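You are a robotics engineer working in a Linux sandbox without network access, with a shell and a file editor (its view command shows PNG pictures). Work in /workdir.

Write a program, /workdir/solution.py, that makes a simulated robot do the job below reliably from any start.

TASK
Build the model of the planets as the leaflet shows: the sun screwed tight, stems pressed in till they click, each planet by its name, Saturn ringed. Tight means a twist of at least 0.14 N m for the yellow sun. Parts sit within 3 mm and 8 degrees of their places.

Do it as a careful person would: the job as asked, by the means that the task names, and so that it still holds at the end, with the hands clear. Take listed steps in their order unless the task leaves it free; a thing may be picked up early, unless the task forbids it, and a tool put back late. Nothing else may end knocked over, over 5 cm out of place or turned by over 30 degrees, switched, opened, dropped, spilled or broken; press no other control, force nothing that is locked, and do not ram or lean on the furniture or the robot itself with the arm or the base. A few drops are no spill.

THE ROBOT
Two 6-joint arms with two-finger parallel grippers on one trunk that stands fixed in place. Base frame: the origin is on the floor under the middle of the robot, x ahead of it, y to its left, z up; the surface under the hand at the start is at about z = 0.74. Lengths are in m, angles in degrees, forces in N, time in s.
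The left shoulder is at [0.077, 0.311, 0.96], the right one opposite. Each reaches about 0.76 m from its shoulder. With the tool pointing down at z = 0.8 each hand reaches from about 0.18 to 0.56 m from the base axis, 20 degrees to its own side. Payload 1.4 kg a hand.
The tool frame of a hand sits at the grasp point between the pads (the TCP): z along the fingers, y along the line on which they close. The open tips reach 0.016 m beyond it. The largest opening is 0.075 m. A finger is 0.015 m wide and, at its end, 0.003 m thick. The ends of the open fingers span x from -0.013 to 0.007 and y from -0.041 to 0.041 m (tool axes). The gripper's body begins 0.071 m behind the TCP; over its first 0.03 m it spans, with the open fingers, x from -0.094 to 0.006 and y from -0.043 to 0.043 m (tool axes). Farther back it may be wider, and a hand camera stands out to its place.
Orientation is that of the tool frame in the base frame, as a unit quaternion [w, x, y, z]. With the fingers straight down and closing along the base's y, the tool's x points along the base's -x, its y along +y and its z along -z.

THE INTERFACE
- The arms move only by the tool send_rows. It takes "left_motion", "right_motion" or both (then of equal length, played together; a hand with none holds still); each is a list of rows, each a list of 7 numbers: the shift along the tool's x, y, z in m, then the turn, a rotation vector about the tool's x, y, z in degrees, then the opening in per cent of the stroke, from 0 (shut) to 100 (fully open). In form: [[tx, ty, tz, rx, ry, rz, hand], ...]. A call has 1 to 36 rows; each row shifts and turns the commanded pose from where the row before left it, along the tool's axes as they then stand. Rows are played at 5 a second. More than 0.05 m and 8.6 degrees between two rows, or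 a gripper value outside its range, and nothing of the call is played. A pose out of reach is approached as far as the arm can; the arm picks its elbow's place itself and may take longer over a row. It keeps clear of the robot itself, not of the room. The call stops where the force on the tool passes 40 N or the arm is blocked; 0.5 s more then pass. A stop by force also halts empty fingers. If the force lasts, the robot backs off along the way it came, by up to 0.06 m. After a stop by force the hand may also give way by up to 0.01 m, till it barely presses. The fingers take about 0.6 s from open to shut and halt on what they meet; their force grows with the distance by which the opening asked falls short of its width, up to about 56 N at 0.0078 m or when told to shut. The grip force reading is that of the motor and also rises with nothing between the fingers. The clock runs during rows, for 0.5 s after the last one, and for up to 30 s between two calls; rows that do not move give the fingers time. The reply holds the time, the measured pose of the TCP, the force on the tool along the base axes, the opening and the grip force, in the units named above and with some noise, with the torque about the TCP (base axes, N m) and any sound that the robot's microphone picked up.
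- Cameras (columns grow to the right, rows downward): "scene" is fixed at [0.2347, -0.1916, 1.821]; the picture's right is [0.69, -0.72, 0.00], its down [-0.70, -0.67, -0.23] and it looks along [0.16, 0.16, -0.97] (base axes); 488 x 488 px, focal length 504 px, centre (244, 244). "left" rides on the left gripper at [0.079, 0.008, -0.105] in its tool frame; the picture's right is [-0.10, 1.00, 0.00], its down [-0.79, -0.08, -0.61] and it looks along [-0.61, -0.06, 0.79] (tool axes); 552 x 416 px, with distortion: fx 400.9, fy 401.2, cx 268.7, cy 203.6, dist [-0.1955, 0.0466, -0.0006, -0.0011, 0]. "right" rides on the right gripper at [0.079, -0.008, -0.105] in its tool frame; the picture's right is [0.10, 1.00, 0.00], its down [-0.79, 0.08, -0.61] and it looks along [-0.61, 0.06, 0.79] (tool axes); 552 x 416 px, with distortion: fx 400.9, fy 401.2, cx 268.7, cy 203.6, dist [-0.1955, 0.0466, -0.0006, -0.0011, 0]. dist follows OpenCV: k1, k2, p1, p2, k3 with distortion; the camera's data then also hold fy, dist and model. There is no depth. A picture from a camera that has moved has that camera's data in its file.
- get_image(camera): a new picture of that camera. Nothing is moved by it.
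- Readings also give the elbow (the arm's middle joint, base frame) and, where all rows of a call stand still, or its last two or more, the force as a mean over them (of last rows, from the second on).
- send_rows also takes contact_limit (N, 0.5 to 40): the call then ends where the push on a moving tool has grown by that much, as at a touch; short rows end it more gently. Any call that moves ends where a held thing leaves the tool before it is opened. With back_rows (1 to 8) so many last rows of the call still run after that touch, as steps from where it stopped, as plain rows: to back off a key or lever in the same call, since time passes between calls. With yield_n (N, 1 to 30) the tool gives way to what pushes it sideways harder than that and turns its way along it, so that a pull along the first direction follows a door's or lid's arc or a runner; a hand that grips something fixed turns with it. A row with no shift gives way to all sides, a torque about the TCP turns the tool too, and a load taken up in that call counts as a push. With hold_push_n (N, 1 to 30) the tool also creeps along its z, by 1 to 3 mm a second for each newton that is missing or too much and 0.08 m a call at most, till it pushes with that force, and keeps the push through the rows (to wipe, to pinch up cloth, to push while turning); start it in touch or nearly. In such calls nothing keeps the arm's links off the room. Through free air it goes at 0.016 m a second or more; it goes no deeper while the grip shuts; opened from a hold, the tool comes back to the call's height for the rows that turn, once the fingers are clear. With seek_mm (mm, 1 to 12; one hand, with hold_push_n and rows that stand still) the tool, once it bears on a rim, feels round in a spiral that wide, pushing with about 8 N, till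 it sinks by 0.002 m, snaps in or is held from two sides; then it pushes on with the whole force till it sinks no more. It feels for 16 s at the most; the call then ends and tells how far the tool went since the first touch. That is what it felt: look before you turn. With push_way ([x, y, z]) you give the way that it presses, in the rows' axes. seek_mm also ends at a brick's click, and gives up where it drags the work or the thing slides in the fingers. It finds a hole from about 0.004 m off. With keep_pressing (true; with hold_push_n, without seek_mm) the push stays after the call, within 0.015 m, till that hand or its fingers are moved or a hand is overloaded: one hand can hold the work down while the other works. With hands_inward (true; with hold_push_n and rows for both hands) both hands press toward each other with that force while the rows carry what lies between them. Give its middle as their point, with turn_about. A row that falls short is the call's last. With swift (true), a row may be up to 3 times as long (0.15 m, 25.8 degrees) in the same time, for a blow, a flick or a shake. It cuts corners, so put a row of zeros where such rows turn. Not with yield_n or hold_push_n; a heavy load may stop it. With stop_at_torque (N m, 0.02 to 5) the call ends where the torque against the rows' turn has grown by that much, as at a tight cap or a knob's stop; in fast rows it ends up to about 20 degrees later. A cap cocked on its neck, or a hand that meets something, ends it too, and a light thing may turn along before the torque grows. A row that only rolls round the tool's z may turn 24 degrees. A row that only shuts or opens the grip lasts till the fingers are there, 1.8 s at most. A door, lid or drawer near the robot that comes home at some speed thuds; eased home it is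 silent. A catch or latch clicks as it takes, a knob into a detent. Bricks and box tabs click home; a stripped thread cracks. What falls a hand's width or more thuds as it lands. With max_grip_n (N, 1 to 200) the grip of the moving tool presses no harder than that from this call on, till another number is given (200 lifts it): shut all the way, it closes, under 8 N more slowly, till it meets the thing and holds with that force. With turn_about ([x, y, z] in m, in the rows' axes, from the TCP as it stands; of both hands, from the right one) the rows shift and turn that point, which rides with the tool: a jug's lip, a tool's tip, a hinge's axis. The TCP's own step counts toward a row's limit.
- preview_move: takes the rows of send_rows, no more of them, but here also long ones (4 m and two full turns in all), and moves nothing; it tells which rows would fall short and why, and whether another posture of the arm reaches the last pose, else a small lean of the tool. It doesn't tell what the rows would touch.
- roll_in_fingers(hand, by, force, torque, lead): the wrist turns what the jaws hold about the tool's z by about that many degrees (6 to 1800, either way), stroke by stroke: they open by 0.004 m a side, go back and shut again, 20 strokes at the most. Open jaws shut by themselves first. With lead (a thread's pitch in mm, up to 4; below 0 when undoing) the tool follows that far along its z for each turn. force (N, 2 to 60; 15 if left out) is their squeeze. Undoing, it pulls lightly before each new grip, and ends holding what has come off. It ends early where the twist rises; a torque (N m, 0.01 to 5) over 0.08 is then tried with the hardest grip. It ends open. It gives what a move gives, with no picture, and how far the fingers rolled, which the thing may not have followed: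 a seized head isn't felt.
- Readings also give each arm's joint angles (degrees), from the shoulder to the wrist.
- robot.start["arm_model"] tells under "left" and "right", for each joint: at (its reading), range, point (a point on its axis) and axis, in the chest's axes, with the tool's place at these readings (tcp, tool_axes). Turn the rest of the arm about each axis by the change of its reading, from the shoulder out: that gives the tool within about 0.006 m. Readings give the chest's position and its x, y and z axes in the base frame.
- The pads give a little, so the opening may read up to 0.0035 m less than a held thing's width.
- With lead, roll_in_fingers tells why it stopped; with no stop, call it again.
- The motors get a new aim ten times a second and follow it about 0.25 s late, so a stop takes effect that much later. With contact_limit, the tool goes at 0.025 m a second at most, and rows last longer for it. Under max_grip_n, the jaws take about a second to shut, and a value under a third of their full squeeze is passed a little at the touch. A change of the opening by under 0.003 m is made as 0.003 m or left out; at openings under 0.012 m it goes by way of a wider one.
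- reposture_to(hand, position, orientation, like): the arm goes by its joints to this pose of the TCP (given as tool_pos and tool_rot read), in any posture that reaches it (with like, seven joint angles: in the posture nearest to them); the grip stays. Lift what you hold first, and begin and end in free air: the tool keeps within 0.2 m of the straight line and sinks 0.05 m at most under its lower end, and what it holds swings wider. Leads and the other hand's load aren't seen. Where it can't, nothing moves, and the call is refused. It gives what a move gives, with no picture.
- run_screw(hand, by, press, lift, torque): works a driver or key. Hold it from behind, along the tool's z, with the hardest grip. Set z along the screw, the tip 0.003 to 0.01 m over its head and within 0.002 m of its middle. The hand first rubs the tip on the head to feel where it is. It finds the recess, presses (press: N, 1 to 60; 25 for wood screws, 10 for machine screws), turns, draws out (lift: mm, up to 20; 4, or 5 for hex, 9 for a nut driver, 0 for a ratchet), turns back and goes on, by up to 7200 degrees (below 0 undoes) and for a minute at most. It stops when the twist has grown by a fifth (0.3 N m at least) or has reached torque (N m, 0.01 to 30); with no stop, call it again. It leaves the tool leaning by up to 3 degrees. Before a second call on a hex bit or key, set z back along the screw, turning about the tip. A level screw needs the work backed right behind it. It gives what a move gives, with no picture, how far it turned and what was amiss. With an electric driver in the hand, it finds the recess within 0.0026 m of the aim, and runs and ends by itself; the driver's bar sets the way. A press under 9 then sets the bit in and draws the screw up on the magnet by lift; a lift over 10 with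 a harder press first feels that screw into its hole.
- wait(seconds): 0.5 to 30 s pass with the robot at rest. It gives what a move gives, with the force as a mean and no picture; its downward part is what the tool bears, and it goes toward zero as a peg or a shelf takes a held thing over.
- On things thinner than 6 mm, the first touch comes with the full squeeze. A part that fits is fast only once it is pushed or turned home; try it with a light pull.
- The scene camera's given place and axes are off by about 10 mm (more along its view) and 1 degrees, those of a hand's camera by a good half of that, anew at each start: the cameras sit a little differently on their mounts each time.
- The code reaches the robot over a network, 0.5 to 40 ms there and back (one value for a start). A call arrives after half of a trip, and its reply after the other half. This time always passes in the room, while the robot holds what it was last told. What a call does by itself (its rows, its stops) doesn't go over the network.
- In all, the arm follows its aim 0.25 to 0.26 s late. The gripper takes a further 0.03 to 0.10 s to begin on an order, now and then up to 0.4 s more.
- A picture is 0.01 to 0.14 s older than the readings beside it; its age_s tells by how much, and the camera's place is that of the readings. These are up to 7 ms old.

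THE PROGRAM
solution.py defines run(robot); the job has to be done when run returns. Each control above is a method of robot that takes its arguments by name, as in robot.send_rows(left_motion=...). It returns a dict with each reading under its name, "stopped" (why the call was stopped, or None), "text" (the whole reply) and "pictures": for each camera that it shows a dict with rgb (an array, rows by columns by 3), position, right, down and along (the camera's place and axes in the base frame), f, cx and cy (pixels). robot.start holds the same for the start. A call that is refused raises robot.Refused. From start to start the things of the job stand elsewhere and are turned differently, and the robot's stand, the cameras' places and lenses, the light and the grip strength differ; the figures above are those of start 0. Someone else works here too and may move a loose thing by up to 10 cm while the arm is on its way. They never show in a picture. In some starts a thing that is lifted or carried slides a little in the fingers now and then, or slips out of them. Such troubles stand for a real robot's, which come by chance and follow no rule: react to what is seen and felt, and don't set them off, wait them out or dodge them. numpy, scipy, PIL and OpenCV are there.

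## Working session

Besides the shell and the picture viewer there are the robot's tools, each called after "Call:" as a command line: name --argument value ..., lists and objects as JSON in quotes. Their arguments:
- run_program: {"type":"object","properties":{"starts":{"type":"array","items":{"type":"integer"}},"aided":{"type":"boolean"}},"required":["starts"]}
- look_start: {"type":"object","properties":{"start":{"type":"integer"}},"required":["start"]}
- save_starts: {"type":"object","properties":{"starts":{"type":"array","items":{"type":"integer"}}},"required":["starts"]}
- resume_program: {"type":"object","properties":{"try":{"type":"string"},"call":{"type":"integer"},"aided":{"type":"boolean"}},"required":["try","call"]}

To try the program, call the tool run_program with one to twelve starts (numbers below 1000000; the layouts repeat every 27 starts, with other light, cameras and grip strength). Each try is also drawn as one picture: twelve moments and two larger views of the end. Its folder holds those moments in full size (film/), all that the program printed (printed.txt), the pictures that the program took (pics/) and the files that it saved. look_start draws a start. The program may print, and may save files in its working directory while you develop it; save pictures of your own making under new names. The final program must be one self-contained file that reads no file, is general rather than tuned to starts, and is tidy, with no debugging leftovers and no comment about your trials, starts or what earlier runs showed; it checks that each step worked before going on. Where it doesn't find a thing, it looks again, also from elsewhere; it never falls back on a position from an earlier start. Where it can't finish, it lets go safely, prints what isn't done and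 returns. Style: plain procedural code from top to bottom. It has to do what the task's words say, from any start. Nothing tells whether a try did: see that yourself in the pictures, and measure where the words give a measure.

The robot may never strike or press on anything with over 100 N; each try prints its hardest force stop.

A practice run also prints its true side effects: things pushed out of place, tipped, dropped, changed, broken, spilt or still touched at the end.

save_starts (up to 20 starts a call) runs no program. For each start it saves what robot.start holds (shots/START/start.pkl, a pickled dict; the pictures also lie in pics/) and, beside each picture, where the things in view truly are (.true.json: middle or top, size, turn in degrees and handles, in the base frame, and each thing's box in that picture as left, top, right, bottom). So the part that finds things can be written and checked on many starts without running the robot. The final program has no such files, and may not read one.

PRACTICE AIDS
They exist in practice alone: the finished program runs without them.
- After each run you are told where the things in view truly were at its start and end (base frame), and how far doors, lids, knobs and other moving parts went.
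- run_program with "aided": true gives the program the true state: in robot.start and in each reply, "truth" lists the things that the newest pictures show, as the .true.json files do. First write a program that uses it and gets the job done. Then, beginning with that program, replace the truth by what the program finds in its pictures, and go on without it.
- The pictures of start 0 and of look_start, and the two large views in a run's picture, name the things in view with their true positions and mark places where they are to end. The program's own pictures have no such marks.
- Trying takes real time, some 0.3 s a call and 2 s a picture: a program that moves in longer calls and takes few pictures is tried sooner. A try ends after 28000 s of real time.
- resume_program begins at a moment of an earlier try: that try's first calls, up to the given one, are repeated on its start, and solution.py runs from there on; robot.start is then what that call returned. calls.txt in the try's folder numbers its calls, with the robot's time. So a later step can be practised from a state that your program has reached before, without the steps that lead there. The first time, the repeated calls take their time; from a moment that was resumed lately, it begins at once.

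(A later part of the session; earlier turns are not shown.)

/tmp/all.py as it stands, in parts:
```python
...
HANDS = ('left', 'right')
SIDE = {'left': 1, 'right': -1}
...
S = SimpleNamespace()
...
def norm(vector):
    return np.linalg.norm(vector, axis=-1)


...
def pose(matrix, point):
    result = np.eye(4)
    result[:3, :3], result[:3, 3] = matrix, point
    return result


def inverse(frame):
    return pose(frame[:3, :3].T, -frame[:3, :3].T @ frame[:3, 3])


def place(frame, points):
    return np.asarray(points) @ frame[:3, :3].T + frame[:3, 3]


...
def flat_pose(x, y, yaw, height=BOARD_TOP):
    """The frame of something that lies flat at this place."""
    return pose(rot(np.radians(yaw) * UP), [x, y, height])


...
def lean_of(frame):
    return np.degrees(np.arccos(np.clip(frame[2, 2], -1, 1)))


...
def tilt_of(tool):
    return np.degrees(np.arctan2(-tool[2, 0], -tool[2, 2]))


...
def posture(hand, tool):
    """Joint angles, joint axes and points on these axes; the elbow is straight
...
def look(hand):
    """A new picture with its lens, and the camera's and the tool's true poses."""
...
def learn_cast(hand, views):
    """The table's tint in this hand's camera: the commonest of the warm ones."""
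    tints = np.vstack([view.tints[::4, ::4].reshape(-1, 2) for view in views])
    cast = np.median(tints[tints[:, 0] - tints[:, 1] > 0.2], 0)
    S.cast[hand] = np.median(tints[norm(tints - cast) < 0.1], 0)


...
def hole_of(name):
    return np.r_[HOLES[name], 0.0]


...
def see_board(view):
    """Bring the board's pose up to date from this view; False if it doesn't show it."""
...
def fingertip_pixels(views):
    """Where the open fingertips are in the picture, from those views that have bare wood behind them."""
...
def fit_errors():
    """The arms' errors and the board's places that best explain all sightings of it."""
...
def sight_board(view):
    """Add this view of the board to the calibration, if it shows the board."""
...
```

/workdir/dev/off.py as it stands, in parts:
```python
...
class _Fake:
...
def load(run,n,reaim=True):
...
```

View /workdir/tmp/a.png

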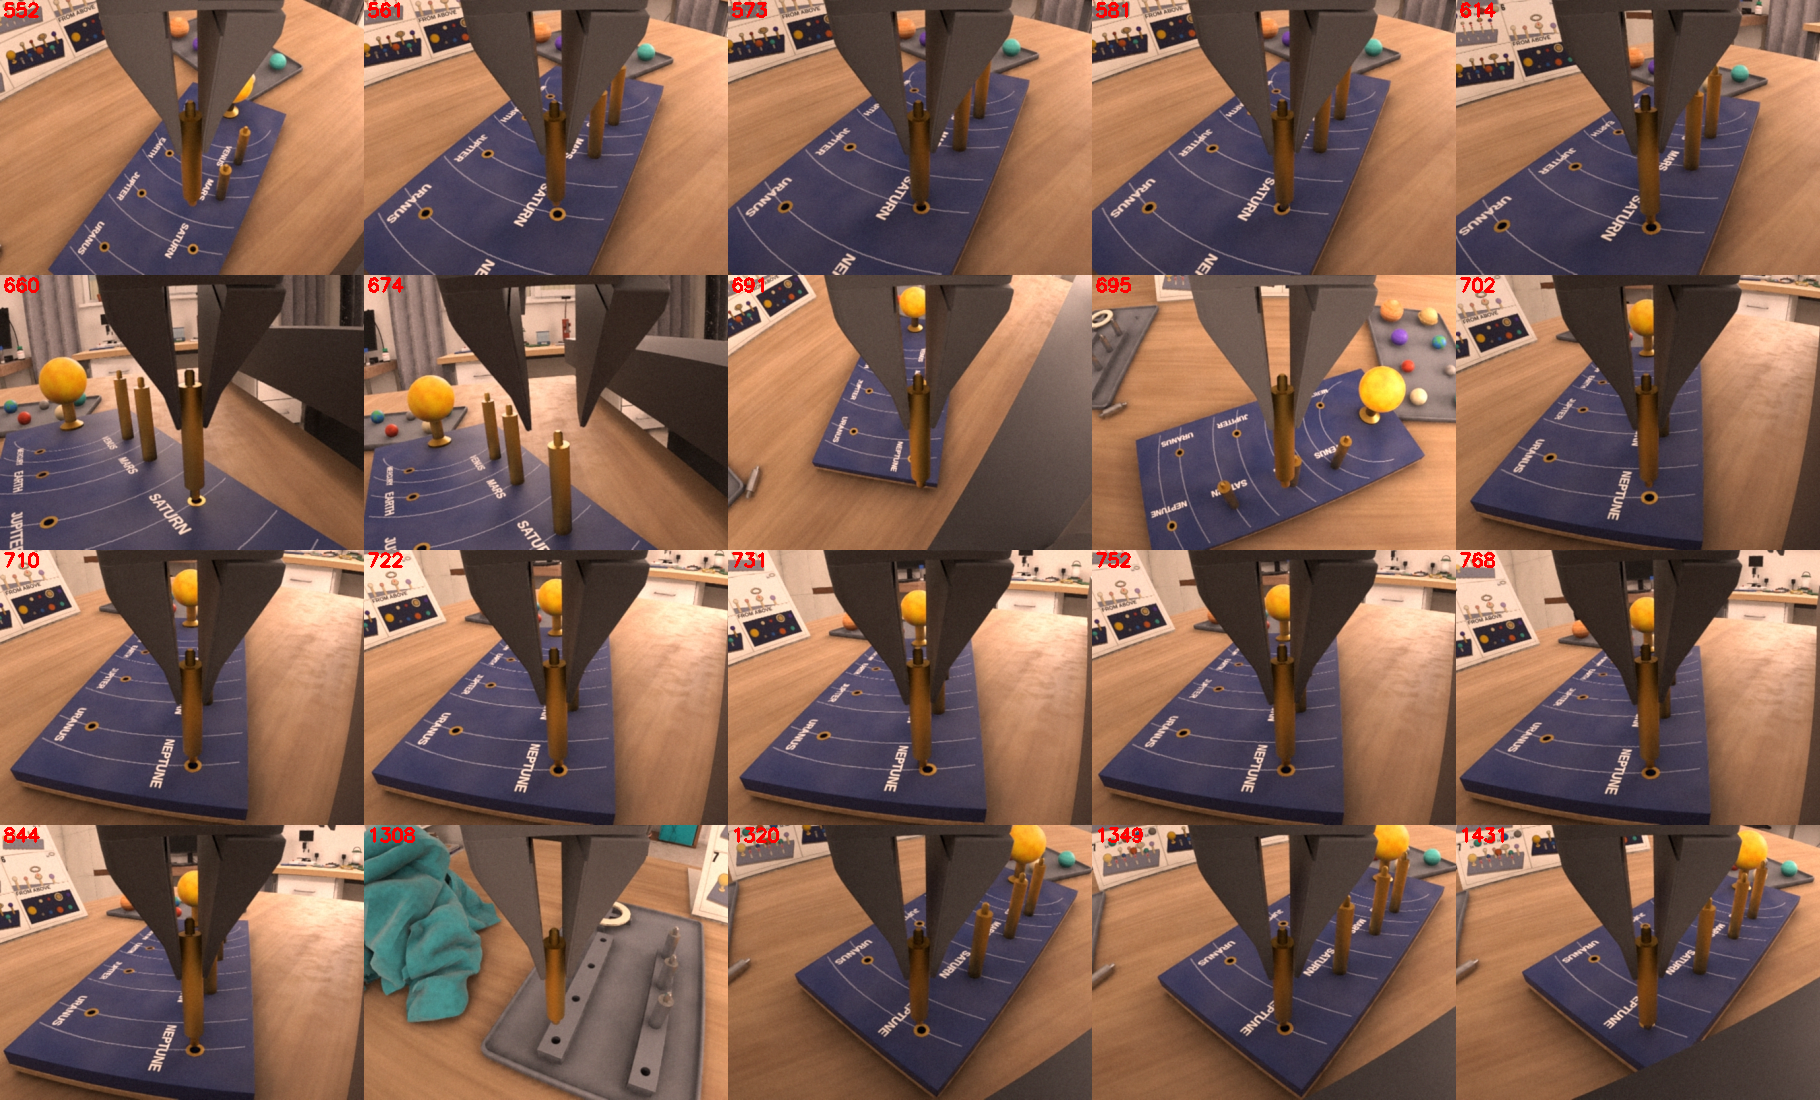

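```bash
cd /workdir; python3 -c "
import cv2,glob,numpy as np
fs=sorted(glob.glob('runs/067_start1052/film/*'))[6:]
ims=[cv2.resize(cv2.imread(f)[0:340,300:640],None,fx=1.7,fy=1.7,interpolation=cv2.INTER_CUBIC) for f in fs]
cv2.imwrite('tmp/a.png',np.vstack([np.hstack(ims[:3]),np.hstack(ims[3:])]))"; python3 - <<'E'
L=[l.split() for l in open('/workdir/runs/067_start1052/calls.txt') if l[0].isdigit()]
last=max(i for i,l in enumerate(L) if l[3]!='send_rows')
print(L[last]); print(' '.join('%s:%.1f'%(L[i][0],float(L[i][1])-float(L[i-1][1])) for i in range(last-6,last+90)))
print(' '.join('%s:%.1f'%(L[i][0],float(L[i][1])-float(L[i-1][1])) for i in range(len(L)-30,len(L))))
E
head -3 runs/067_start1052/calls.txt; cat dev/harness.py | head -120; cat dev/xlib.py dev/xfull.py
```

```text
['1367', '2007.9', 's', 'get_image']
1361:3.4 1362:0.8 1363:0.7 1364:1.9 1365:0.1 1366:3.5 1367:0.1 1368:3.9 1369:1.4 1370:1.2 1371:0.8 1372:0.8 1373:0.8 1374:0.9 1375:0.8 1376:0.8 1377:0.7 1378:0.8 1379:1.2 1380:0.8 1381:0.7 1382:0.8 1383:0.9 1384:0.8 1385:0.8 1386:0.8 1387:0.7 1388:1.3 1389:0.7 1390:0.8 1391:0.8 1392:0.9 1393:0.8 1394:0.8 1395:0.8 1396:0.7 1397:1.2 1398:0.8 1399:0.8 1400:0.7 1401:1.0 1402:0.8 1403:0.8 1404:0.7 1405:0.8 1406:1.1 1407:0.8 1408:0.8 1409:0.8 1410:0.9 1411:0.8 1412:0.8 1413:0.7 1414:0.8 1415:1.2 1416:0.8 1417:0.8 1418:0.8 1419:0.9 1420:0.8 1421:0.8 1422:0.7 1423:0.8 1424:1.2 1425:0.8 1426:0.8 1427:0.7 1428:1.0 1429:0.7 1430:0.8 1431:0.8 1432:0.7 1433:1.2 1434:0.8 1435:0.8 1436:0.8 1437:1.0 1438:0.7 1439:0.8 1440:0.8 1441:0.7 1442:1.3 1443:0.8 1444:0.8 1445:0.7 1446:1.0 1447:0.8 1448:0.7 1449:0.8 1450:0.7 1451:1.3 1452:0.7 1453:0.8 1454:0.8 1455:0.9 1456:0.8
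3735:1.0 3736:0.8 3737:0.8 3738:0.8 3739:0.7 3740:1.2 3741:0.8 3742:0.8 3743:0.8 3744:0.9 3745:0.8 3746:0.8 3747:0.8 3748:0.7 3749:1.3 3750:0.7 3751:0.8 3752:0.8 3753:0.9 3754:0.8 3755:0.8 3756:0.8 3757:0.7 3758:1.3 3759:0.8 3760:0.8 3761:0.7 3762:1.0 3763:0.8 3764:0.8
1 2.8 s send_rows
2 8.0 s send_rows
3 8.0 s get_image
import pickle as _pk, time as _tm
np.set_printoptions(precision=4, suppress=True, linewidth=200)
_look = look
_N = [0]
def look(hand):
    import sys
    v = _look(hand); _N[0] += 1; v.n = _N[0]
    f = sys._getframe(1); who = []
    while f and len(who) < 3 and f.f_code.co_name != 'run': who.append(f.f_code.co_name); f = f.f_back
    v.who = '<'.join(who)
    d = {k: x for k, x in vars(v).items() if k not in ('rgb', 'bright', 'blue', 'root', 'grain', 'tints')}
    d['rgb8'] = _RAW[0]; d['board'] = S.board; d['t'] = S.reply['t']; d['truth'] = _RAW[1]; d['call'] = _CALLS[0]
    d['extra'] = {k: getattr(S, k) for k in ('parts', 'held', 'placed', 'tray', 'cast', 'errors', 'mount') if hasattr(S, k)}
    _pk.dump(d, open(f'v{v.n:03d}.pkl', 'wb'))
    return v
class _Abort(Exception): pass
_CAP = [2800, 8]; _RAW = [None, None]; _CALLS = [0]
class _Rob:
    def __init__(s, r): s.r = r; s.start = r.start; s.Refused = r.Refused
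    def __getattr__(s, k):
        f = getattr(s.r, k)
        def g(**a):
            if S.reply['t'] > _CAP[0] or S.setbacks > _CAP[1]: raise _Abort()
            o = f(**a); _CALLS[0] += 1
            if k == 'get_image': _RAW[0] = o['pictures'][a['camera']]['rgb']
            _RAW[1] = o.get('truth', _RAW[1])
            return o
        return g
def checkpoint(name):
    d = {k: x for k, x in vars(S).items() if k not in ('robot',)}
    d['views'] = []; d['sightings'] = []; d['fingertips'] = {}; d['reply'] = {k: x for k, x in S.reply.items() if k != 'pictures'}; d['heard'] = ''
    _pk.dump((d, _CALLS[0], _N[0]), open(f'ck_{name}.pkl', 'wb')); print('checkpoint', name, 'call', _CALLS[0], 't', S.reply['t'], file=_LF)
def restore(robot, path):
    d, c, n = _pk.load(open(path, 'rb')); vars(S).update(d); S.robot = robot; _CALLS[0] = c; _N[0] = n

def _mm(v): return str((np.asarray(v) * 1e3).round(1)).replace('  ', ' ')
_LF = open('log.txt', 'w', buffering=1)
def _log(*a): print(f"[{S.reply['t']:.0f} c{_CALLS[0]}]", *a, file=_LF)
_track = track
def track(view, part):
    import sys
    f0 = part.frame; r = _track(view, part)
    if sys._getframe(1).f_code.co_name not in ('loose_part', 'racked_stem', 'hole_is_empty', '<listcomp>'):
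        d = view.tool[:3, :3].T @ (part.frame[:3, 3] - f0[:3, 3])
        _log(f"v{view.n} {part.kind}/{part.state} {'ok' if r else 'FAIL'} q{part.quality:.2f} s{part.in_sight:.2f} at{_mm(part.frame[:3, 3])} d{_mm(d)} lean{lean_of(part.frame):.1f} intool{_mm(place(inverse(view.tool), part.frame[:3, 3]))}")
    return r
_send = send
def send(hand, rows, **o):
    r = _send(hand, rows, **o)
    if not r or set(o) - {'contact_limit'} or 'ound' in S.reply['text'][-300:]:
        R = S.reply; t = R['text']
        _log(hand[0], {k: v for k, v in o.items() if k != 'push_way'}, 'stop:', R['stopped'], 'F', R[hand + '_ft_force'], 'gap', R[hand + '_finger_gap'], 'tool', _mm(tool_now(hand)[:3, 3]), f"tilt{tilt_of(tool_now(hand)):.1f}", 'cmd-read', _mm(S.command[hand][:3, 3] - reading(hand)[:3, 3]), [k + ':' + str(v) for k, v in R.items() if k not in ('text', 'pictures', 't', 'stopped', 'truth') and not k.startswith(('left', 'right', 'chest'))])
    return r
_travel = travel
def travel(hand, tool, *a):
    import sys
    _travel(hand, tool, *a)
    if sys._getframe(1).f_code.co_name not in ('views_of', 'park'): _log('travel', hand[0], _mm(tool[:3, 3]), f"head{heading_of(tool):.0f} tilt{tilt_of(tool):.0f} room{joint_room(hand, reading(hand)):.0f}")
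def inventory():
    _log('board', _mm(S.board[:3, 3]), round(bearing(S.board[:3, 0]), 1), 'parts', ' '.join(f"{p.kind}{(middle_of(p) * 1e3).round().astype(int)}" for p in S.parts))
_watch = watch
def watch(hand):
    p = carry(hand); f0 = p.frame; Q = []
    global refit
    _r = refit
    def refit(v, q, d):
        f = _r(v, q, d); Q.append(f"{q.quality:.2f}{'' if f else '!'}"); return f
    try: v = _watch(hand)
    finally: refit = _r
    _log(f"v{v.n} {p.kind}/held q{'/'.join(Q)} s{p.in_sight:.2f} d{_mm(v.tool[:3, :3].T @ (p.frame[:3, 3] - f0[:3, 3]))} lean{lean_of(p.frame):.1f} intool{_mm(place(inverse(v.tool), p.frame[:3, 3]))} gap{gap_now(hand)}")
    return v
def st(tag,hand,target,h):
    p=carry(hand); R=S.reply; tip=place(p.frame,p.shape.bottom*UP)
    _log(tag,'off',_mm(tip-target.frame[:3,3]-(h+p.shape.bottom)*UP),f'lean{lean_of(p.frame):.1f}','F',R[hand+'_ft_force'],'T',R[hand+'_ft_torque'],'lead',(posture(hand,S.command[hand])[0]-posture(hand,reading(hand))[0]).round(1),R['stopped'] or '',[l for l in R['text'].split('\n') if not l.startswith(('left','right','chest','t:'))])
_see_racks=see_racks
def see_racks(v,h):
    f0=h.frame; r=_see_racks(v,h); _log(f"v{v.n} racks",r,_mm(h.frame[:3,3]),'d',_mm(h.frame[:3,3]-f0[:3,3])); return r
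_drag_post=drag_post
def drag_post(k):
    p=place(S.board,POST); y=bearing(S.board[:3,0]); m=list(trailing(k))[-1]; _drag_post(k)
    _log('DRAG',_mm(k[:2]),'got',_mm((place(S.board,POST)-p)[:2]),'turn plan',round(bearing(m[:3,0]),1),'got',round(wrap(bearing(S.board[:3,0])-y),1),'awk',round(float(awkwardness(place(S.board,POST)[:2],np.array(bearing(S.board[:3,0])))),1))
_persist=persist
def persist(step,*a):
    def traced(*a):
        try: return step(*a)
        except ValueError:
            import traceback; _log('FAILED valueerror',traceback.format_exc()); raise
    t0=S.reply['t']; r=_persist(step if step is take_stock else traced,*a); n=step.__name__+''.join('_'+x for x in a[:1])
    _log('DONE' if r else 'GAVE UP',n,round(S.reply['t']-t0),'s, wall',round(_tm.time()-_T0)); checkpoint(n); return r
_T0=_tm.time()
_take_stock=take_stock
def take_stock():
    _take_stock(); inventory()
_turn_sun=turn_sun
def turn_sun(hand,sun,*a):
    r=_turn_sun(hand,sun,*a); _log('turn',a[:3],round(r[0]),np.round(r[1],2),'h',round(sun.spot[2]*1e3,1),'yaw',round(bearing(S.board[:3,0]),1)); return r
_seat_part=seat_part
def seat_part(h,t,r,d,p):
    S.tgt=t,r
    try: _seat_part(h,t,r,d,p)
    finally: _log('SEAT',S.held[h].kind,_mm(-miss_of(h,t,r)),_true(carry(h)))
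_shows=shows
def shows(v,p):
    r=_shows(v,p); _log('shows',p.kind,v.n,r); return r
_Failed=Failed
class Failed(_Failed):
    def __init__(s,m):
        import traceback
        super().__init__(m); _log('FAILED',m,'<'.join(f.name for f in traceback.extract_stack()[-2:-7:-1]))
_run0=run
def _run(r):
    try: _run0(r)
    except _Abort: print('ABORT')
def run(robot): _run(_Rob(robot))
def go_on(robot,path,fix=None):
    global begin,persist
    def begin(r):
        restore(r,path); S.fingertips={h:None for h in HANDS}
        if fix: fix()
    p=persist
    def persist(step,*a):
        if step.__name__ not in ('take_stock','bring_board_near'): return p(step,*a)
        return True
    _run(_Rob(robot))
_take=take
def take(hand,part,tool,gaps,force):
    _take(hand,part,tool,gaps,force); _log('TOOK',part.kind,hand,f'tilt{tilt_of(tool):.0f} room{joint_room(hand,tool):.0f}')
```

View /workdir/tmp/a.png

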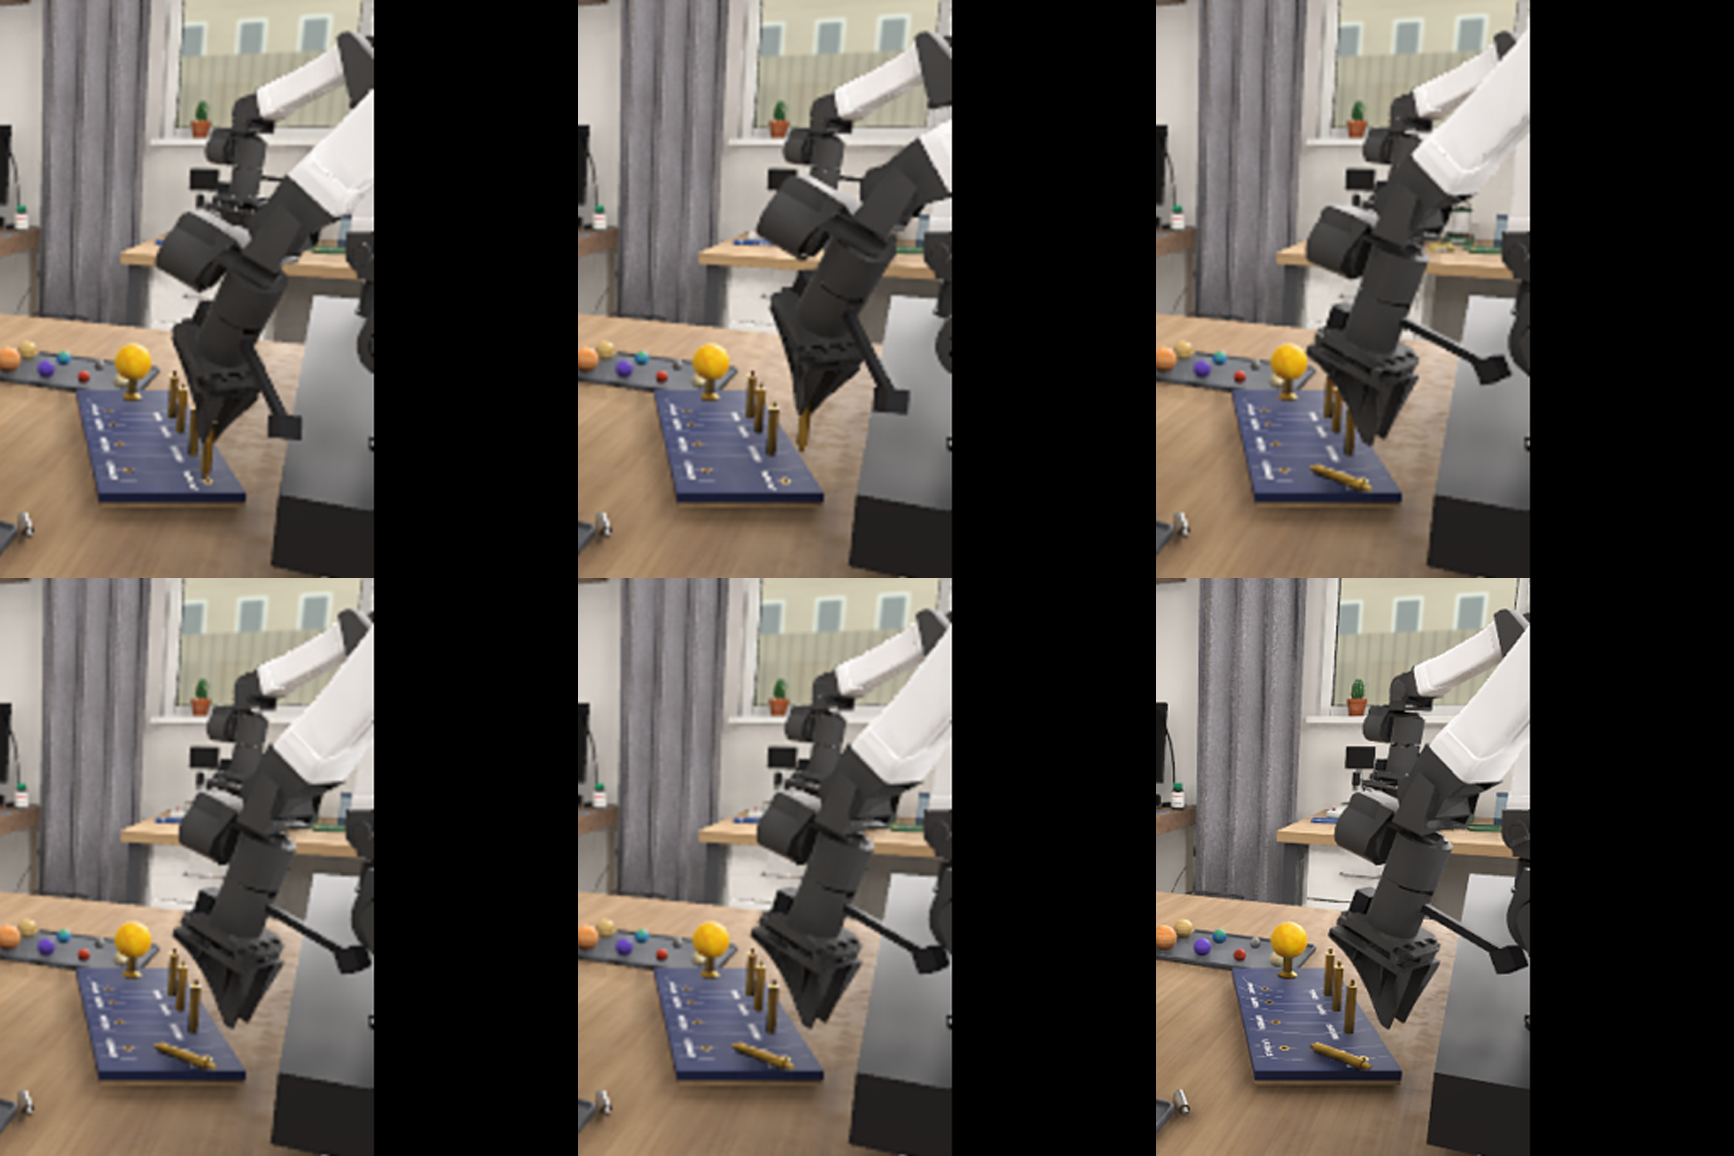

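```bash
cd /workdir; sed -n '/^def find_board/,$p' dev/m2_board.py | head -130; sed -n '/^def set_board/,/^def find_board/p' dev/m2_board.py | head -90; cat dev/off.py
```

```text
def find_board(hand):
    """Look over the board again, from farther off and from several places if need be."""
    here = S.board[:3, 3]
    for target in [here] + [here + 0.12 * level(angle) for angle in (0, 90, 270, 180)]:
        for view in views_of(hand, target, [(0, 0, 0.3), (40, 5, 0.32)]):
            if see_board(view):
                return view
    raise Failed('the board was not found')


# ---------------------------------------------------------------- calibration

def fingertip(view, side):
    return np.array([0.005, side * (view.gap / 2 + 0.0012), 0.016])


def fingertip_pixels(views):
    """Where the open fingertips are in the picture, from those views that have bare wood behind them."""
    tips = []
    for side in (-1, 1):
        tip, root = project(views[0], place(views[0].tool, fingertip(views[0], side) - [[0, 0, 0], [0, 0, 0.01]]))
        down = unit(root - tip)
        across = np.array([down[1], -down[0]])
        u, v = np.meshgrid(np.arange(-50, 50, 0.25), np.arange(-50, 60, 0.25))
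        pixels = tip + u[..., None] * across + v[..., None] * down
        best = sorted(views, key=lambda view: sample(np.uint8(tinted(view, TINTS['wood'])), pixels).sum())[-3:]
        patch = np.uint8(np.median([sample(view.rgb[..., 0], pixels) for view in best], 0))
        dark = patch < cv2.threshold(patch, 0, 1, cv2.THRESH_OTSU)[0]
        labels = ndimage.label(ndimage.binary_opening(dark, np.ones((9, 9))))[0]
        finger = labels == np.bincount(labels[-1], minlength=2)[1:].argmax() + 1
        top = finger.any(1).argmax()
        if not 0 < top < 400 or not 16 < finger[top + 16].sum() < 70:
            raise Failed('the fingertips were not seen')
        tips.append(tip + u[0, finger[top + 16]].mean() * across + v[top, 0] * down)
    return np.array(tips)


def fit_errors():
    """The arms' errors and the board's places that best explain all sightings of it."""
    count = len(ERROR_SPREAD)
    guesses = {epoch: flattened(view.camera @ seen) for view, seen, epoch in S.sightings}

    def board_at(x, epoch):
        offset = x[2 * count + 3 * list(guesses).index(epoch):][:3]
        return guesses[epoch] @ pose(rot(offset[2] * UP), np.r_[offset[:2], 0])

    def misses(x):
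        errors = dict(zip(HANDS, x[:2 * count].reshape(2, count)))
        result = []
        for view, seen, epoch in S.sightings:
            camera = true_pose(view.hand, view.read, errors[view.hand]) @ camera_mount(view.hand, errors[view.hand])
            miss = inverse(camera) @ board_at(x, epoch) @ inverse(seen)
            result += [rotvec(miss) / 0.003, (place(miss, 0.16 * UP) - 0.16 * UP) / 0.0008]
        for hand, (view, pixels) in S.fingertips.items():
            tips = np.array([fingertip(view, side) for side in (-1, 1)])
            result.append((project(view, tips, camera_mount(hand, errors[hand])) - pixels).ravel() / 0.5)
        return np.concatenate(result)

    spread = np.r_[ERROR_SPREAD, ERROR_SPREAD, np.full(3 * len(guesses), 0.2)]
    x = np.r_[S.errors['left'], S.errors['right'], np.zeros(3 * len(guesses))]
    x = solve(misses, x, spread, steps=1)[0]
    x = solve(misses, x, spread, 3, 2)[0]
    S.errors = dict(zip(HANDS, x[:2 * count].reshape(2, count)))
    for view in S.views:
        aim(view)
    set_board(board_at(x, S.sightings[-1][2]), S.sightings[-1][0].camera.copy())


def sight_board(view):
    """Add this view of the board to the calibration, if it shows the board."""
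    S.views.append(view)
    known = sum(old.hand == view.hand for old, _, _ in S.sightings)
    board = None
    if known:
        board = track_board(view, S.board, np.repeat([0.02, 0.008], 3), (12, 10, 8, 6, 4, 3, 2))
    if board is None:
        board = search_board(view, known > 3)
    if board is None:
        return False
    if known and (norm((board - S.board)[:2, 3]) > 0.02 or norm(rotvec(inverse(board) @ S.board)) > 0.08):
        S.epoch += 1
    S.sightings.append((view, inverse(view.camera) @ board, S.epoch))
    if known < 4:
        fit_errors()
    return True


def calibrate(hand):
    """Find the board with this hand's camera and learn the arm's errors from views of it."""
    places = [S.board[:3, 3]] + [np.array([x, y, BOARD_TOP]) for x in (0.46, 0.32) for y in (0.0, 0.16, -0.16)]
    if not any(sight_board(view) for target in places
               for view in views_of(hand, target, [(0, 0, 0.33), (30 * SIDE[hand], 5, 0.3)])):
        raise Failed('the board was not found')
    S.epoch += 1
    shots = [(-45, 20, 0.3), (-90, 0, 0.26), (-40, -8, 0.24), (0, 28, 0.27),
             (40, 15, 0.32), (85, 0, 0.25), (20, 0, 0.23)]
    for attempt in range(3):
        for view in views_of(hand, S.board[:3, 3] - 0.04 * attempt * level(0), shots):
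            sight_board(view)
        if sum(view.hand == hand for view, _, _ in S.sightings) > 5:
            fit_errors()
            return learn_cast(hand, [view for view in S.views if view.hand == hand])
    raise Failed(f'the {hand} hand could not be calibrated')


def set_board(board, camera):
    """Note the board's pose as this camera saw it, and with it that of all that is built on it."""
    S.board, S.board_seen_from = board, camera
    for part in S.parts:
        if part.state == 'placed':
            pin(part, part.spot)


def see_board(view):
    """Bring the board's pose up to date from this view; False if it doesn't show it."""
    spread = np.array([0.006, 0.006, 0.01, 0.003, 0.003, 0.002])
    board = track_board(view, flattened(S.board), spread)
    if board is None:
        yaws = bearing(S.board[:3, 0]) + np.arange(-3, 3.1, 1.5)
        near = match_board(view, view.camera, S.board[:3, 3], 0.024, yaws, 0.002)
        board = track_board(view, flat_pose(*near), spread)
    if board is None:
        board = search_board(view)
    if board is not None:
        set_board(board, view.camera)
    return board is not None


def views_of(hand, target, shots):
    """Views of a place from those headings, tilts and distances that are in reach."""
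    lowest = max([0.865] + [part.frame[2, 3] + part.shape.top + 0.04 for part in S.parts if part.state != 'held'])
    lowest += 0.06 * (S.held[hand] is not None)
    for roll, tilt, distance in shots:
        heading = radial(hand, target) + roll
        for closer, steeper in product(np.arange(0, 0.2, 0.02), (0, 10, 20, 28)):
            tool = viewpoint(target - closer * level(heading - roll), heading, tilt - steeper, distance)
            tool = shifted(tool, max(lowest - tool[2, 3], 0) * UP)
            if (reachable(hand, tool, 4) and not stretch(hand, read_pose(hand, tool))
                    and place(tool, [0.089, 0, -0.119])[0] > 0.17):
                travel(hand, tool, min(tool[2, 3], max(lowest, TRAVEL_HEIGHT)))
                yield look(hand)
                break


def find_board(hand):
# offline helper: exec all modules, load views
import glob,pickle,json,os,sys,time
for f in sorted(glob.glob('/workdir/dev/m[1-9]*.py')): exec(compile(open(f).read(),f,'exec'))
np.set_printoptions(precision=4,suppress=True,linewidth=200)
class _Fake:
    def get_image(s,camera): return {'pictures':{camera:s.p}}
def load_ck(run,name='cal'):
    d,c,n=pickle.load(open(f'/workdir/runs/{run}/ck_{name}.pkl','rb')); vars(S).update(d)
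def load(run,n,reaim=True):
    d=pickle.load(open(f'/workdir/runs/{run}/v{n:03d}.pkl','rb'))
    S.robot=_Fake(); S.robot.p=dict(rgb=d['rgb8'],f=d['focal'][0],fy=d['focal'][1],cx=d['centre'][0]+.5,cy=d['centre'][1]+.5,dist=d['dist'])
    h=d['hand']; old=getattr(S,'reply',None)
    v=rotvec(d['read'][:3,:3]) if np.trace(d['read'][:3,:3])>-0.99 else cv2.Rodrigues(d['read'][:3,:3])[0].ravel(); a=norm(v)
    S.reply={h+'_tool_rot':[np.cos(a/2),*(np.sin(a/2)*v/a)],h+'_tool_pos':d['read'][:3,3],h+'_finger_gap':d['gap']}
    view=look(h); view.read=d['read']
    if reaim: aim(view)
    else: view.tool,view.camera=d['tool'],d['camera']
    view.d=d; view.n=n
    return view
def count(run): return len(glob.glob(f'/workdir/runs/{run}/v*.pkl'))
def canvas(view,z=2): return cv2.resize(view.d['rgb8'][...,::-1].copy(),None,fx=z,fy=z,interpolation=cv2.INTER_CUBIC)
def dots(im,view,pts,col=(0,0,255),z=2,r=1):
    for p in project(view,np.asarray(pts).reshape(-1,3)): cv2.circle(im,tuple(int(v) for v in ((p+.5)*z-.5)*16),r*12,col,-1,cv2.LINE_AA,4)
def sheet(ims,cols,path='/workdir/tmp/a.png',flip=True):
    ims=[i[::-1,::-1] if flip else i for i in ims]
    while len(ims)%cols: ims.append(np.zeros_like(ims[0]))
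    cv2.imwrite(path,np.vstack([np.hstack(ims[i:i+cols]) for i in range(0,len(ims),cols)]))
def truth(start):
    th={}
    for f in glob.glob(f'/workdir/shots/{start%27}/pics/*.true.json'):
        for t in json.load(open(f))['things']: th[(t['name'],tuple(t['centre']))]=t
    return list(th.values())
RUNS=['009_start3','009_start14','010_start5','010_start16','010_start20','010_start26','010_start13']

def load_old(run):
    "checkpoints made with the older gauge: lift by 4 mm; returns all views"
    load_ck(run)
    for h in HANDS: S.errors[h][8]+=0.004
    S.board=flattened(S.board); S.cast={}; S.parts=[]; S.tray=None
    S.bare,S.low=np.zeros(GRID.shape[:2],bool),np.zeros(GRID.shape[:2],bool)
    vs=[load(run,n) for n in range(1,count(run)+1)]
    for h in HANDS: learn_cast(h,[v for v in vs if v.hand==h][1:9])
    return vs
def showmap(H):
    im=cv2.applyColorMap(np.uint8(np.clip((H-0.738)/0.06,0,1)**.6*255),cv2.COLORMAP_TURBO); return im[::-1,::-1].copy()
```

```bash
cd /workdir; sed -n '76,262p' dev/m3_parts.py
```

```text
    'ring': shape_of([(-0.002, 0.002, 0.029)], bore=0.0185),
    'post': shape_of([(0, 0.002, 0.014), (0.008, POST_SHOULDER, 0.007), (POST_SHOULDER, 0.041, 0.0025)]),
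    'hole': shape_of([(0, 0, HOLE_RIM)], bore=0.00315),
    'rack hole': shape_of([(0, 0, 0.0035)]),
})


def spread_of(turn, shift):
    """The covariance of a pose with these spreads of its turn and its shift."""
    return np.diag(np.r_[np.broadcast_to(turn, 3), np.broadcast_to(shift, 3)] ** 2)


def new_part(kind, frame, turn=0.01, shift=0.003, state='loose'):
    """A thing with its pose and the doubt about it. It is loose, racked, held or placed."""
    return SimpleNamespace(kind=kind, shape=SHAPES[kind], frame=frame, doubt=spread_of(turn, shift),
                           state=state, seen_from=None)


def changed(part, **changes):
    return SimpleNamespace(**dict(vars(part), **changes))


def tint_of(kind):
    return BALLS[kind][2] if kind in BALLS else TINTS[kind]


def middle_of(part):
    return place(part.frame, STEM_BODY.get(part.kind, 0) / 2 * UP)


def gleams(part):
    """Whether this is a silver stem on its side. It mirrors the table then, and shows
    only the band that mirrors the room above."""
    return part.kind == 'short' and part.state == 'loose' and 45 < lean_of(part.frame) < 135


def silver(view):
    """From 0 to 1: where the picture has the tint of that band, which lies between the wood's and the tray's."""
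    cool = (view.tints - S.cast[view.hand]) @ np.float32([-1, 1])
    tray = np.median(np.r_[cool[tinted(view, TINTS['tray']) & (unhidden(view) > 0)], np.full(2000, 0.49)])
    likeness = np.clip(np.minimum(cool / 0.3, (tray - cool) / 0.09), 0, 1)
    return cv2.morphologyEx(np.float32(likeness), cv2.MORPH_OPEN, np.ones((3, 3)))


def outward_signs(view, points, outward, normals):
    return np.sign(((project(view, points + 0.001 * outward) - project(view, points)) * normals).sum(-1))


def contours(shape, eye, count, sky=None):
    """Points, tangents and outward directions of a shape's contours and rims, as seen from
    each `eye` in its own frame, hidden ones included; or those of the band that mirrors `sky`."""
    facing = np.degrees(np.arctan2(eye[..., 1], eye[..., 0]))[..., None]
    around, lines = (np.arange(count) + 0.5) * 360 / count, []
    if shape.ball:
        toward, across = unit(eye)[..., None, :], level(facing + 90)
        sine = shape.ball / norm(eye)[..., None, None]
        cos, sin = level(around)[:, :1], level(around)[:, 1:2]
        upward = np.cross(toward, across)
        outward = toward * sine + np.sqrt(1 - sine ** 2) * (across * cos + upward * sin)
        lines.append((shape.ball * outward, upward * cos - across * sin, outward))
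    for low, high, outer in shape.tubes:
        steps = np.arange(low + 0.0015, high - 0.001, 0.05 / count)[:, None]
        if sky is None:
            middle, half = facing, np.degrees(np.arccos(np.minimum(outer / norm(eye[..., :2]), 1)))[..., None]
            angles = facing + around[::2 if outer < 0.0031 else 1]
        else:
            middle, half = facing + wrap(bearing(sky) - facing) / 2, 48
            angles = middle + np.linspace(-36, 36, count // 4)
        for z in sorted({low, high}):
            outward = level(angles) if sky is None else np.sign(2 * z - low - high) * UP + 0 * level(angles)
            edge = 0.7 * outer if outer < 0.0031 and z in (shape.bottom, shape.top) else outer
            lines.append((edge * level(angles) + z * UP, level(angles + 90), outward))
            if shape.bore:
                lines.append((shape.bore * level(angles) + z * UP, level(angles + 90), -outward))
        for side in (-1, 1):
            outward = level(middle + side * half) + 0 * steps
            lines.append((outer * outward + steps * UP, UP + 0 * outward,
                          outward if sky is None else level(middle + side * (half + 70)) + 0 * steps))
    return [np.concatenate(column, -2) for column in zip(*lines)]


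def seen_contours(view, part):
    """Those of a part's contours that nothing hides, and their share of all that face the camera."""
    shape, eye = part.shape, place(inverse(part.frame), view.camera[:3, 3])
    sky = part.frame[2, :3] if gleams(part) else None
    points, tangents, outward = contours(shape, eye, 48 if shape.radius > 0.007 else 24, sky)
    steps = np.arange(0.0005, 0.06, 0.0005)[:, None]
    starts, rays = (points + 0.0002 * outward)[:, None], unit(eye - points)[:, None] * steps
    sunk = part.kind in STEM_BODY and part.state in ('racked', 'placed')
    shown = ~inside(shape, starts + rays).any(1) & (points[:, 2] >= (0 if sunk else shape.bottom) - 1e-6)
    if part.kind in ('ring', 'Saturn'):
        shown &= ~inside(shape, starts - rays).any(1)
    pixels = project(view, place(part.frame, points))
    others = [other for other in S.parts
              if norm(middle_of(other) - middle_of(part)) > (0.02 if other.kind == part.kind else 0.005)]
    clear = in_picture(view, pixels) & (sample(unhidden(view, norm(eye) - 0.004, others), pixels) > 0)
    return [line[shown & clear] for line in (points, tangents, outward)], clear[shown].mean()


def fit_part(view, part, reaches):
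    """The part as this view shows it, with the share of its contours that is in sight
    and the share of those that lie on edges."""
    (points, tangents, outward), in_sight = seen_contours(view, part)
    fit = changed(part, in_sight=in_sight, quality=0.0)
    if len(points) < 12:
        return fit
    root = np.linalg.cholesky(part.doubt + 1e-12 * np.eye(6))
    image = silver(view) if gleams(part) else view.root

    def moved(x):
        change = root @ x[:6]
        turn = change[:3] if part.shape.tubes else 0 * UP  # A ball's outline doesn't tell its lean.
        return pose(rot(turn) @ part.frame[:3, :3], part.frame[:3, 3] + change[3:])

    def outline(x):
        frame = moved(x)
        return place(frame, points + 0.0002 * x[6] * outward), tangents @ frame[:3, :3].T

    def detect(x, pixels, normals, reach):
        values, offsets = profiles(image, pixels, normals, reach)
        step = ndimage.gaussian_filter1d(values, 1.6, axis=1, order=1)
        if gleams(part):
            signs = outward_signs(view, place(part.frame, points), outward @ part.frame[:3, :3].T, normals)
            return best_peaks(-step * signs[:, None], True, offsets, reach, 0.035)
        square = crossing(view, pixels[:, None] + normals[:, None] * offsets[:, None], normals[:, None])
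        return best_peaks(norm(step), square > 0.15, offsets, reach, 0.07)

    blur = 0.0005 * view.focal[0] / norm(part.frame[:3, 3] - view.camera[:3, 3]) if gleams(part) else 0
    x, covariance, agrees = fit_outline(view, outline, detect, np.ones(7), [reach + blur for reach in reaches], blur)
    fit.frame, fit.doubt = moved(x), root @ covariance[:6, :6] @ root.T
    fit.quality = agrees.mean() * (norm(x[:6]) < 5)
    pins = norm(points[:, :2]) < 0.0031
    fit.pin_quality = agrees[pins].sum() / max(pins.sum(), 1)
    if gleams(part):
        sides = np.where(tangents[:, 2] > 0, np.sign(np.cross(points, part.frame[2, :3])[:, 2]), 2 * outward[:, 2])
        fit.quality = (fit.quality * min(agrees[sides == side].mean() for side in set(sides))) ** 0.5
    return fit


def tint_share(view, ball):
    """How much of the ball's side that faces the camera has its tint."""
    eye = place(inverse(ball.frame), view.camera[:3, 3])
    pixels = project(view, place(ball.frame, ball.shape.skin[unit(ball.shape.skin) @ unit(eye) > 0.6]))
    clear = in_picture(view, pixels) & (sample(unhidden(view, norm(eye) - 0.004), pixels) > 0)
    return sample(np.float32(tinted(view, tint_of(ball.kind))), pixels)[clear].sum() / max(clear.sum(), 1)


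def likely_frames(view, part):
    """A few poses, on a level with the part's and within its doubt, at which its contours follow edges."""
    spread = min(np.sqrt(part.doubt[3, 3]), 0.007)
    shifts = np.array(list(product(*[np.linspace(-2 * spread, 2 * spread, 19)] * 2, [0])))
    scores, best = edge_scores(view, part, middle_of(part) + shifts), []
    for shift in shifts[np.argsort(-scores)]:
        if len(best) < 3 and all(norm(shift - other) > 0.002 for other in best):
            best.append(shift)
    return [shifted(part.frame, shift) for shift in best]


def refit(view, part, doubt):
    """The part as this view shows it, within this doubt about its pose; None if it isn't shown there."""
    guess = changed(part, doubt=doubt)
    pixels = np.sqrt(np.trace(doubt[3:, 3:]) / 3) * view.focal[0] / norm(part.frame[:3, 3] - view.camera[:3, 3])
    fits = [fit_part(view, guess, [reach for reach in (24, 16, 11, 7, 5) if reach < widest] + [4, 3, 2])
            for widest in (2 * pixels, 4 * pixels + 6)]
    known = part.state == 'racked' or part.state == 'loose' and part.seen_from is not None and not gleams(part)
    if known and pixels > 2:
        fits += [fit_part(view, changed(guess, frame=frame), (4, 3, 2)) for frame in likely_frames(view, guess)]
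    fit = max(fits, key=lambda fit: fit.quality)
    fit = max(fit, fit_part(view, changed(guess, frame=fit.frame), (3, 2)), key=lambda fit: fit.quality)
    part.quality, part.in_sight = fit.quality, fit.in_sight
    least = 0.6 if not part.shape.tubes else 0.48 if part.state in ('loose', 'racked') and not gleams(part) else 0.39
    if fit.quality < least or fit.in_sight < 0.25:
        return None
    if part.kind in BALLS and tint_share(view, fit) < (0.15 if part.kind == 'Earth' else 0.4):
        return None
    return fit


def doubts_about(view, part):
    """The likely doubt about a part's pose in this view, and a wider one: the arm's errors
    change with its posture."""
    if part.seen_from is None or part.seen_from is view.camera:
        return [part.doubt]
    way = inverse(part.seen_from) @ view.camera
    drift = 0.0003 + 0.01 * norm(way[:3, 3]) + 0.002 * norm(rotvec(way))
    axes = np.array([1, 1, 0.25 if gleams(part) else 0.4 if part.state == 'racked' else 1])
    wider = drift + 0.002 + 0.0003 * stretch(view.hand, view.read)
```

```bash
cd /workdir; sed -n '262,285p' dev/m3_parts.py; cat > dev/pcal.py <<'E'
# pcal.py: calibrate offline from an un-aided run's own pictures
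exec(open('/workdir/dev/off.py').read())
S.mount={}
for h in HANDS:
    s=SIDE[h]; u,_,v=np.linalg.svd(np.array([[-.1*s,1,0],[-.79,-.08*s,-.61],[-.61,-.06*s,.79]]).T); S.mount[h]=pose(u@v,[.079,.008*s,-.105])
try: S.mount=pickle.load(open('/workdir/runs/063_start305/ck_take_stock.pkl','rb'))[0]['mount']
except Exception as e: print(e)
S.errors={h:np.zeros(21) for h in HANDS}; S.cast={}; S.views,S.sightings,S.fingertips,S.epoch=[],[],{},0
S.board,S.board_seen_from,S.tray=flat_pose(.46,.07,0),None,None; S.parts=[]; S.held={h:None for h in HANDS}; S.felt_height=None
def pics(run): return sorted((int(os.path.basename(f).split('_')[0]),f.split('_')[-1][:-4]) for f in glob.glob(f'/workdir/runs/{run}/pics/*t.png'))
def aim_at(run,n,gap):
    f=glob.glob(f'/workdir/runs/{run}/pics/{n:03d}_*t.png')[0]; j=json.load(open(f[:-3]+'json')); h=f.split('_')[-1][:-4]
    rgb=cv2.imread(f)[...,::-1].copy(); S.robot=_Fake(); S.robot.p=dict(j,rgb=rgb)
    u,_,v=np.linalg.svd(np.array([j['right'],j['down'],j['along']]).T); r=pose(u@v,j['position'])@inverse(S.mount[h]); w=cv2.Rodrigues(r[:3,:3])[0].ravel(); a=norm(w)
    S.reply={h+'_tool_rot':[np.cos(a/2),*(np.sin(a/2)*w/a)],h+'_tool_pos':r[:3,3],h+'_finger_gap':gap}
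    return h
def pic(run,n,gap=0.075):
    view=look(aim_at(run,n,gap)); view.d={'rgb8':S.robot.p['rgb']}; view.n=n; return view
def pcal(run):
    for h in ('right','left'):
        ns=[n for n,g in pics(run) if g==h and n][:17]
        for i,n in enumerate(ns[:8]):
            r=sight_board(pic(run,n)); S.epoch+=i==0
        fit_errors(); learn_cast(h,[v for v in S.views if v.hand==h])
        vs=[pic(run,n) for n in ns[8:]]; S.views+=vs
        S.fingertips[h]=vs[0],fingertip_pixels([v for v in S.views if v.hand==h]); fit_errors()
E
cat > /tmp/t.py <<'E'
exec(open('/workdir/dev/pcal.py').read())
R='067_start1052'; pcal(R); print(len(S.sightings))
pickle.dump((S.errors,S.cast,S.mount),open('/tmp/cal1052.pkl','wb'))
np.set_printoptions(precision=1,suppress=True,linewidth=200)
for h in HANDS: e=S.errors[h]; print(h,np.degrees(e[:6]),e[6:9]*1e3,np.degrees(e[9:12]),e[12:15]*1e3,np.degrees(e[15:18]),e[18:]*1e3)
for v,seen,ep in S.sightings:
    b=v.camera@seen; print(v.n,ep,b[:3,3]*1e3,round(lean_of(b),2),posture(v.hand,v.read)[0])
print()
S.board=flat_pose(.342,.118,114)
for n,name in [(439,'Venus'),(449,'Venus'),(453,'Venus'),(495,'Mars'),(550,'Saturn'),(552,'Saturn'),(557,'Saturn'),(559,'Saturn'),(561,'Saturn'),(565,'Saturn'),(573,'Saturn'),(691,'Neptune'),(693,'Neptune'),(695,'Neptune'),(698,'Neptune'),(700,'Neptune'),(702,'Neptune'),(706,'Neptune'),(710,'Neptune'),(722,'Neptune'),(731,'Neptune'),(738,'Neptune'),(1320,'Neptune')]:
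    v=pic(R,n,0.009); ok=see_board(v); print(n,ok,name,place(S.board,hole_of(name))*1e3,'lean',round(lean_of(S.board),2),'tool',v.tool[:3,3]*1e3,round(tilt_of(v.tool),1))
E
time python3 /tmp/t.py
```

```text
    wider = drift + 0.002 + 0.0003 * stretch(view.hand, view.read)
    return [part.doubt + spread_of(2 * drift, drift * axes), part.doubt + spread_of(0.02, wider * axes)]


def track(view, part):
    """Bring a part's pose up to date from this view; False if the view doesn't show it there."""
    fit = next(filter(None, (refit(view, part, doubt) for doubt in doubts_about(view, part))), None)
    if fit is not None:
        part.frame, part.doubt, part.seen_from = fit.frame, fit.doubt, view.camera
    return fit is not None


def edge_scores(view, part, middles):
    """For the part at each of these places, how well its contours follow edges in the picture."""
    axes, origins = part.frame[:3, :3], middles + part.frame[:3, 3] - middle_of(part)
    points, tangents, outward = contours(part.shape, (view.camera[:3, 3] - origins) @ axes,
                                         20 if part.shape.radius > 0.007 else 8, axes[2] if gleams(part) else None)
    points = origins[:, None] + points @ axes.T
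    pixels, normals = outline_pixels(view, points, tangents @ axes.T)
    if gleams(part):
        image, step = silver(view), 3 * normals * outward_signs(view, points, outward @ axes.T, normals)[..., None]
        scores = sample(image, pixels - step) - sample(image, pixels + step)
    else:
        scores = crossing(view, pixels, normals)Traceback (most recent call last):
  File "/tmp/t.py", line 2, in <module>
    R='067_start1052'; pcal(R); print(len(S.sightings))
                       ~~~~^^^
  File "<string>", line 23, in pcal
  File "/workdir/dev/m2_board.py", line 383, in sight_board
    board = search_board(view, known > 3)
  File "/workdir/dev/m2_board.py", line 250, in search_board
    board = track_board(view, view.camera @ inverse(camera) @ flat_pose(*near), spread,
                        (12, 10, 8, 6, 4, 3, 2))
  File "/workdir/dev/m2_board.py", line 183, in track_board
    points, tangents, kinds = board_lines(place(inverse(guess), view.camera[:3, 3]))
                              ~~~~~~~~~~~^^^^^^^^^^^^^^^^^^^^^^^^^^^^^^^^^^^^^^^^^^^
  File "/workdir/dev/m2_board.py", line 168, in board_lines
    if name + ' stem' not in S.placed:
                             ^^^^^^^^
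AttributeError: 'types.SimpleNamespace' object has no attribute 'placed'

real	0m0.787s
user	0m0.894s
sys	0m0.050s
```

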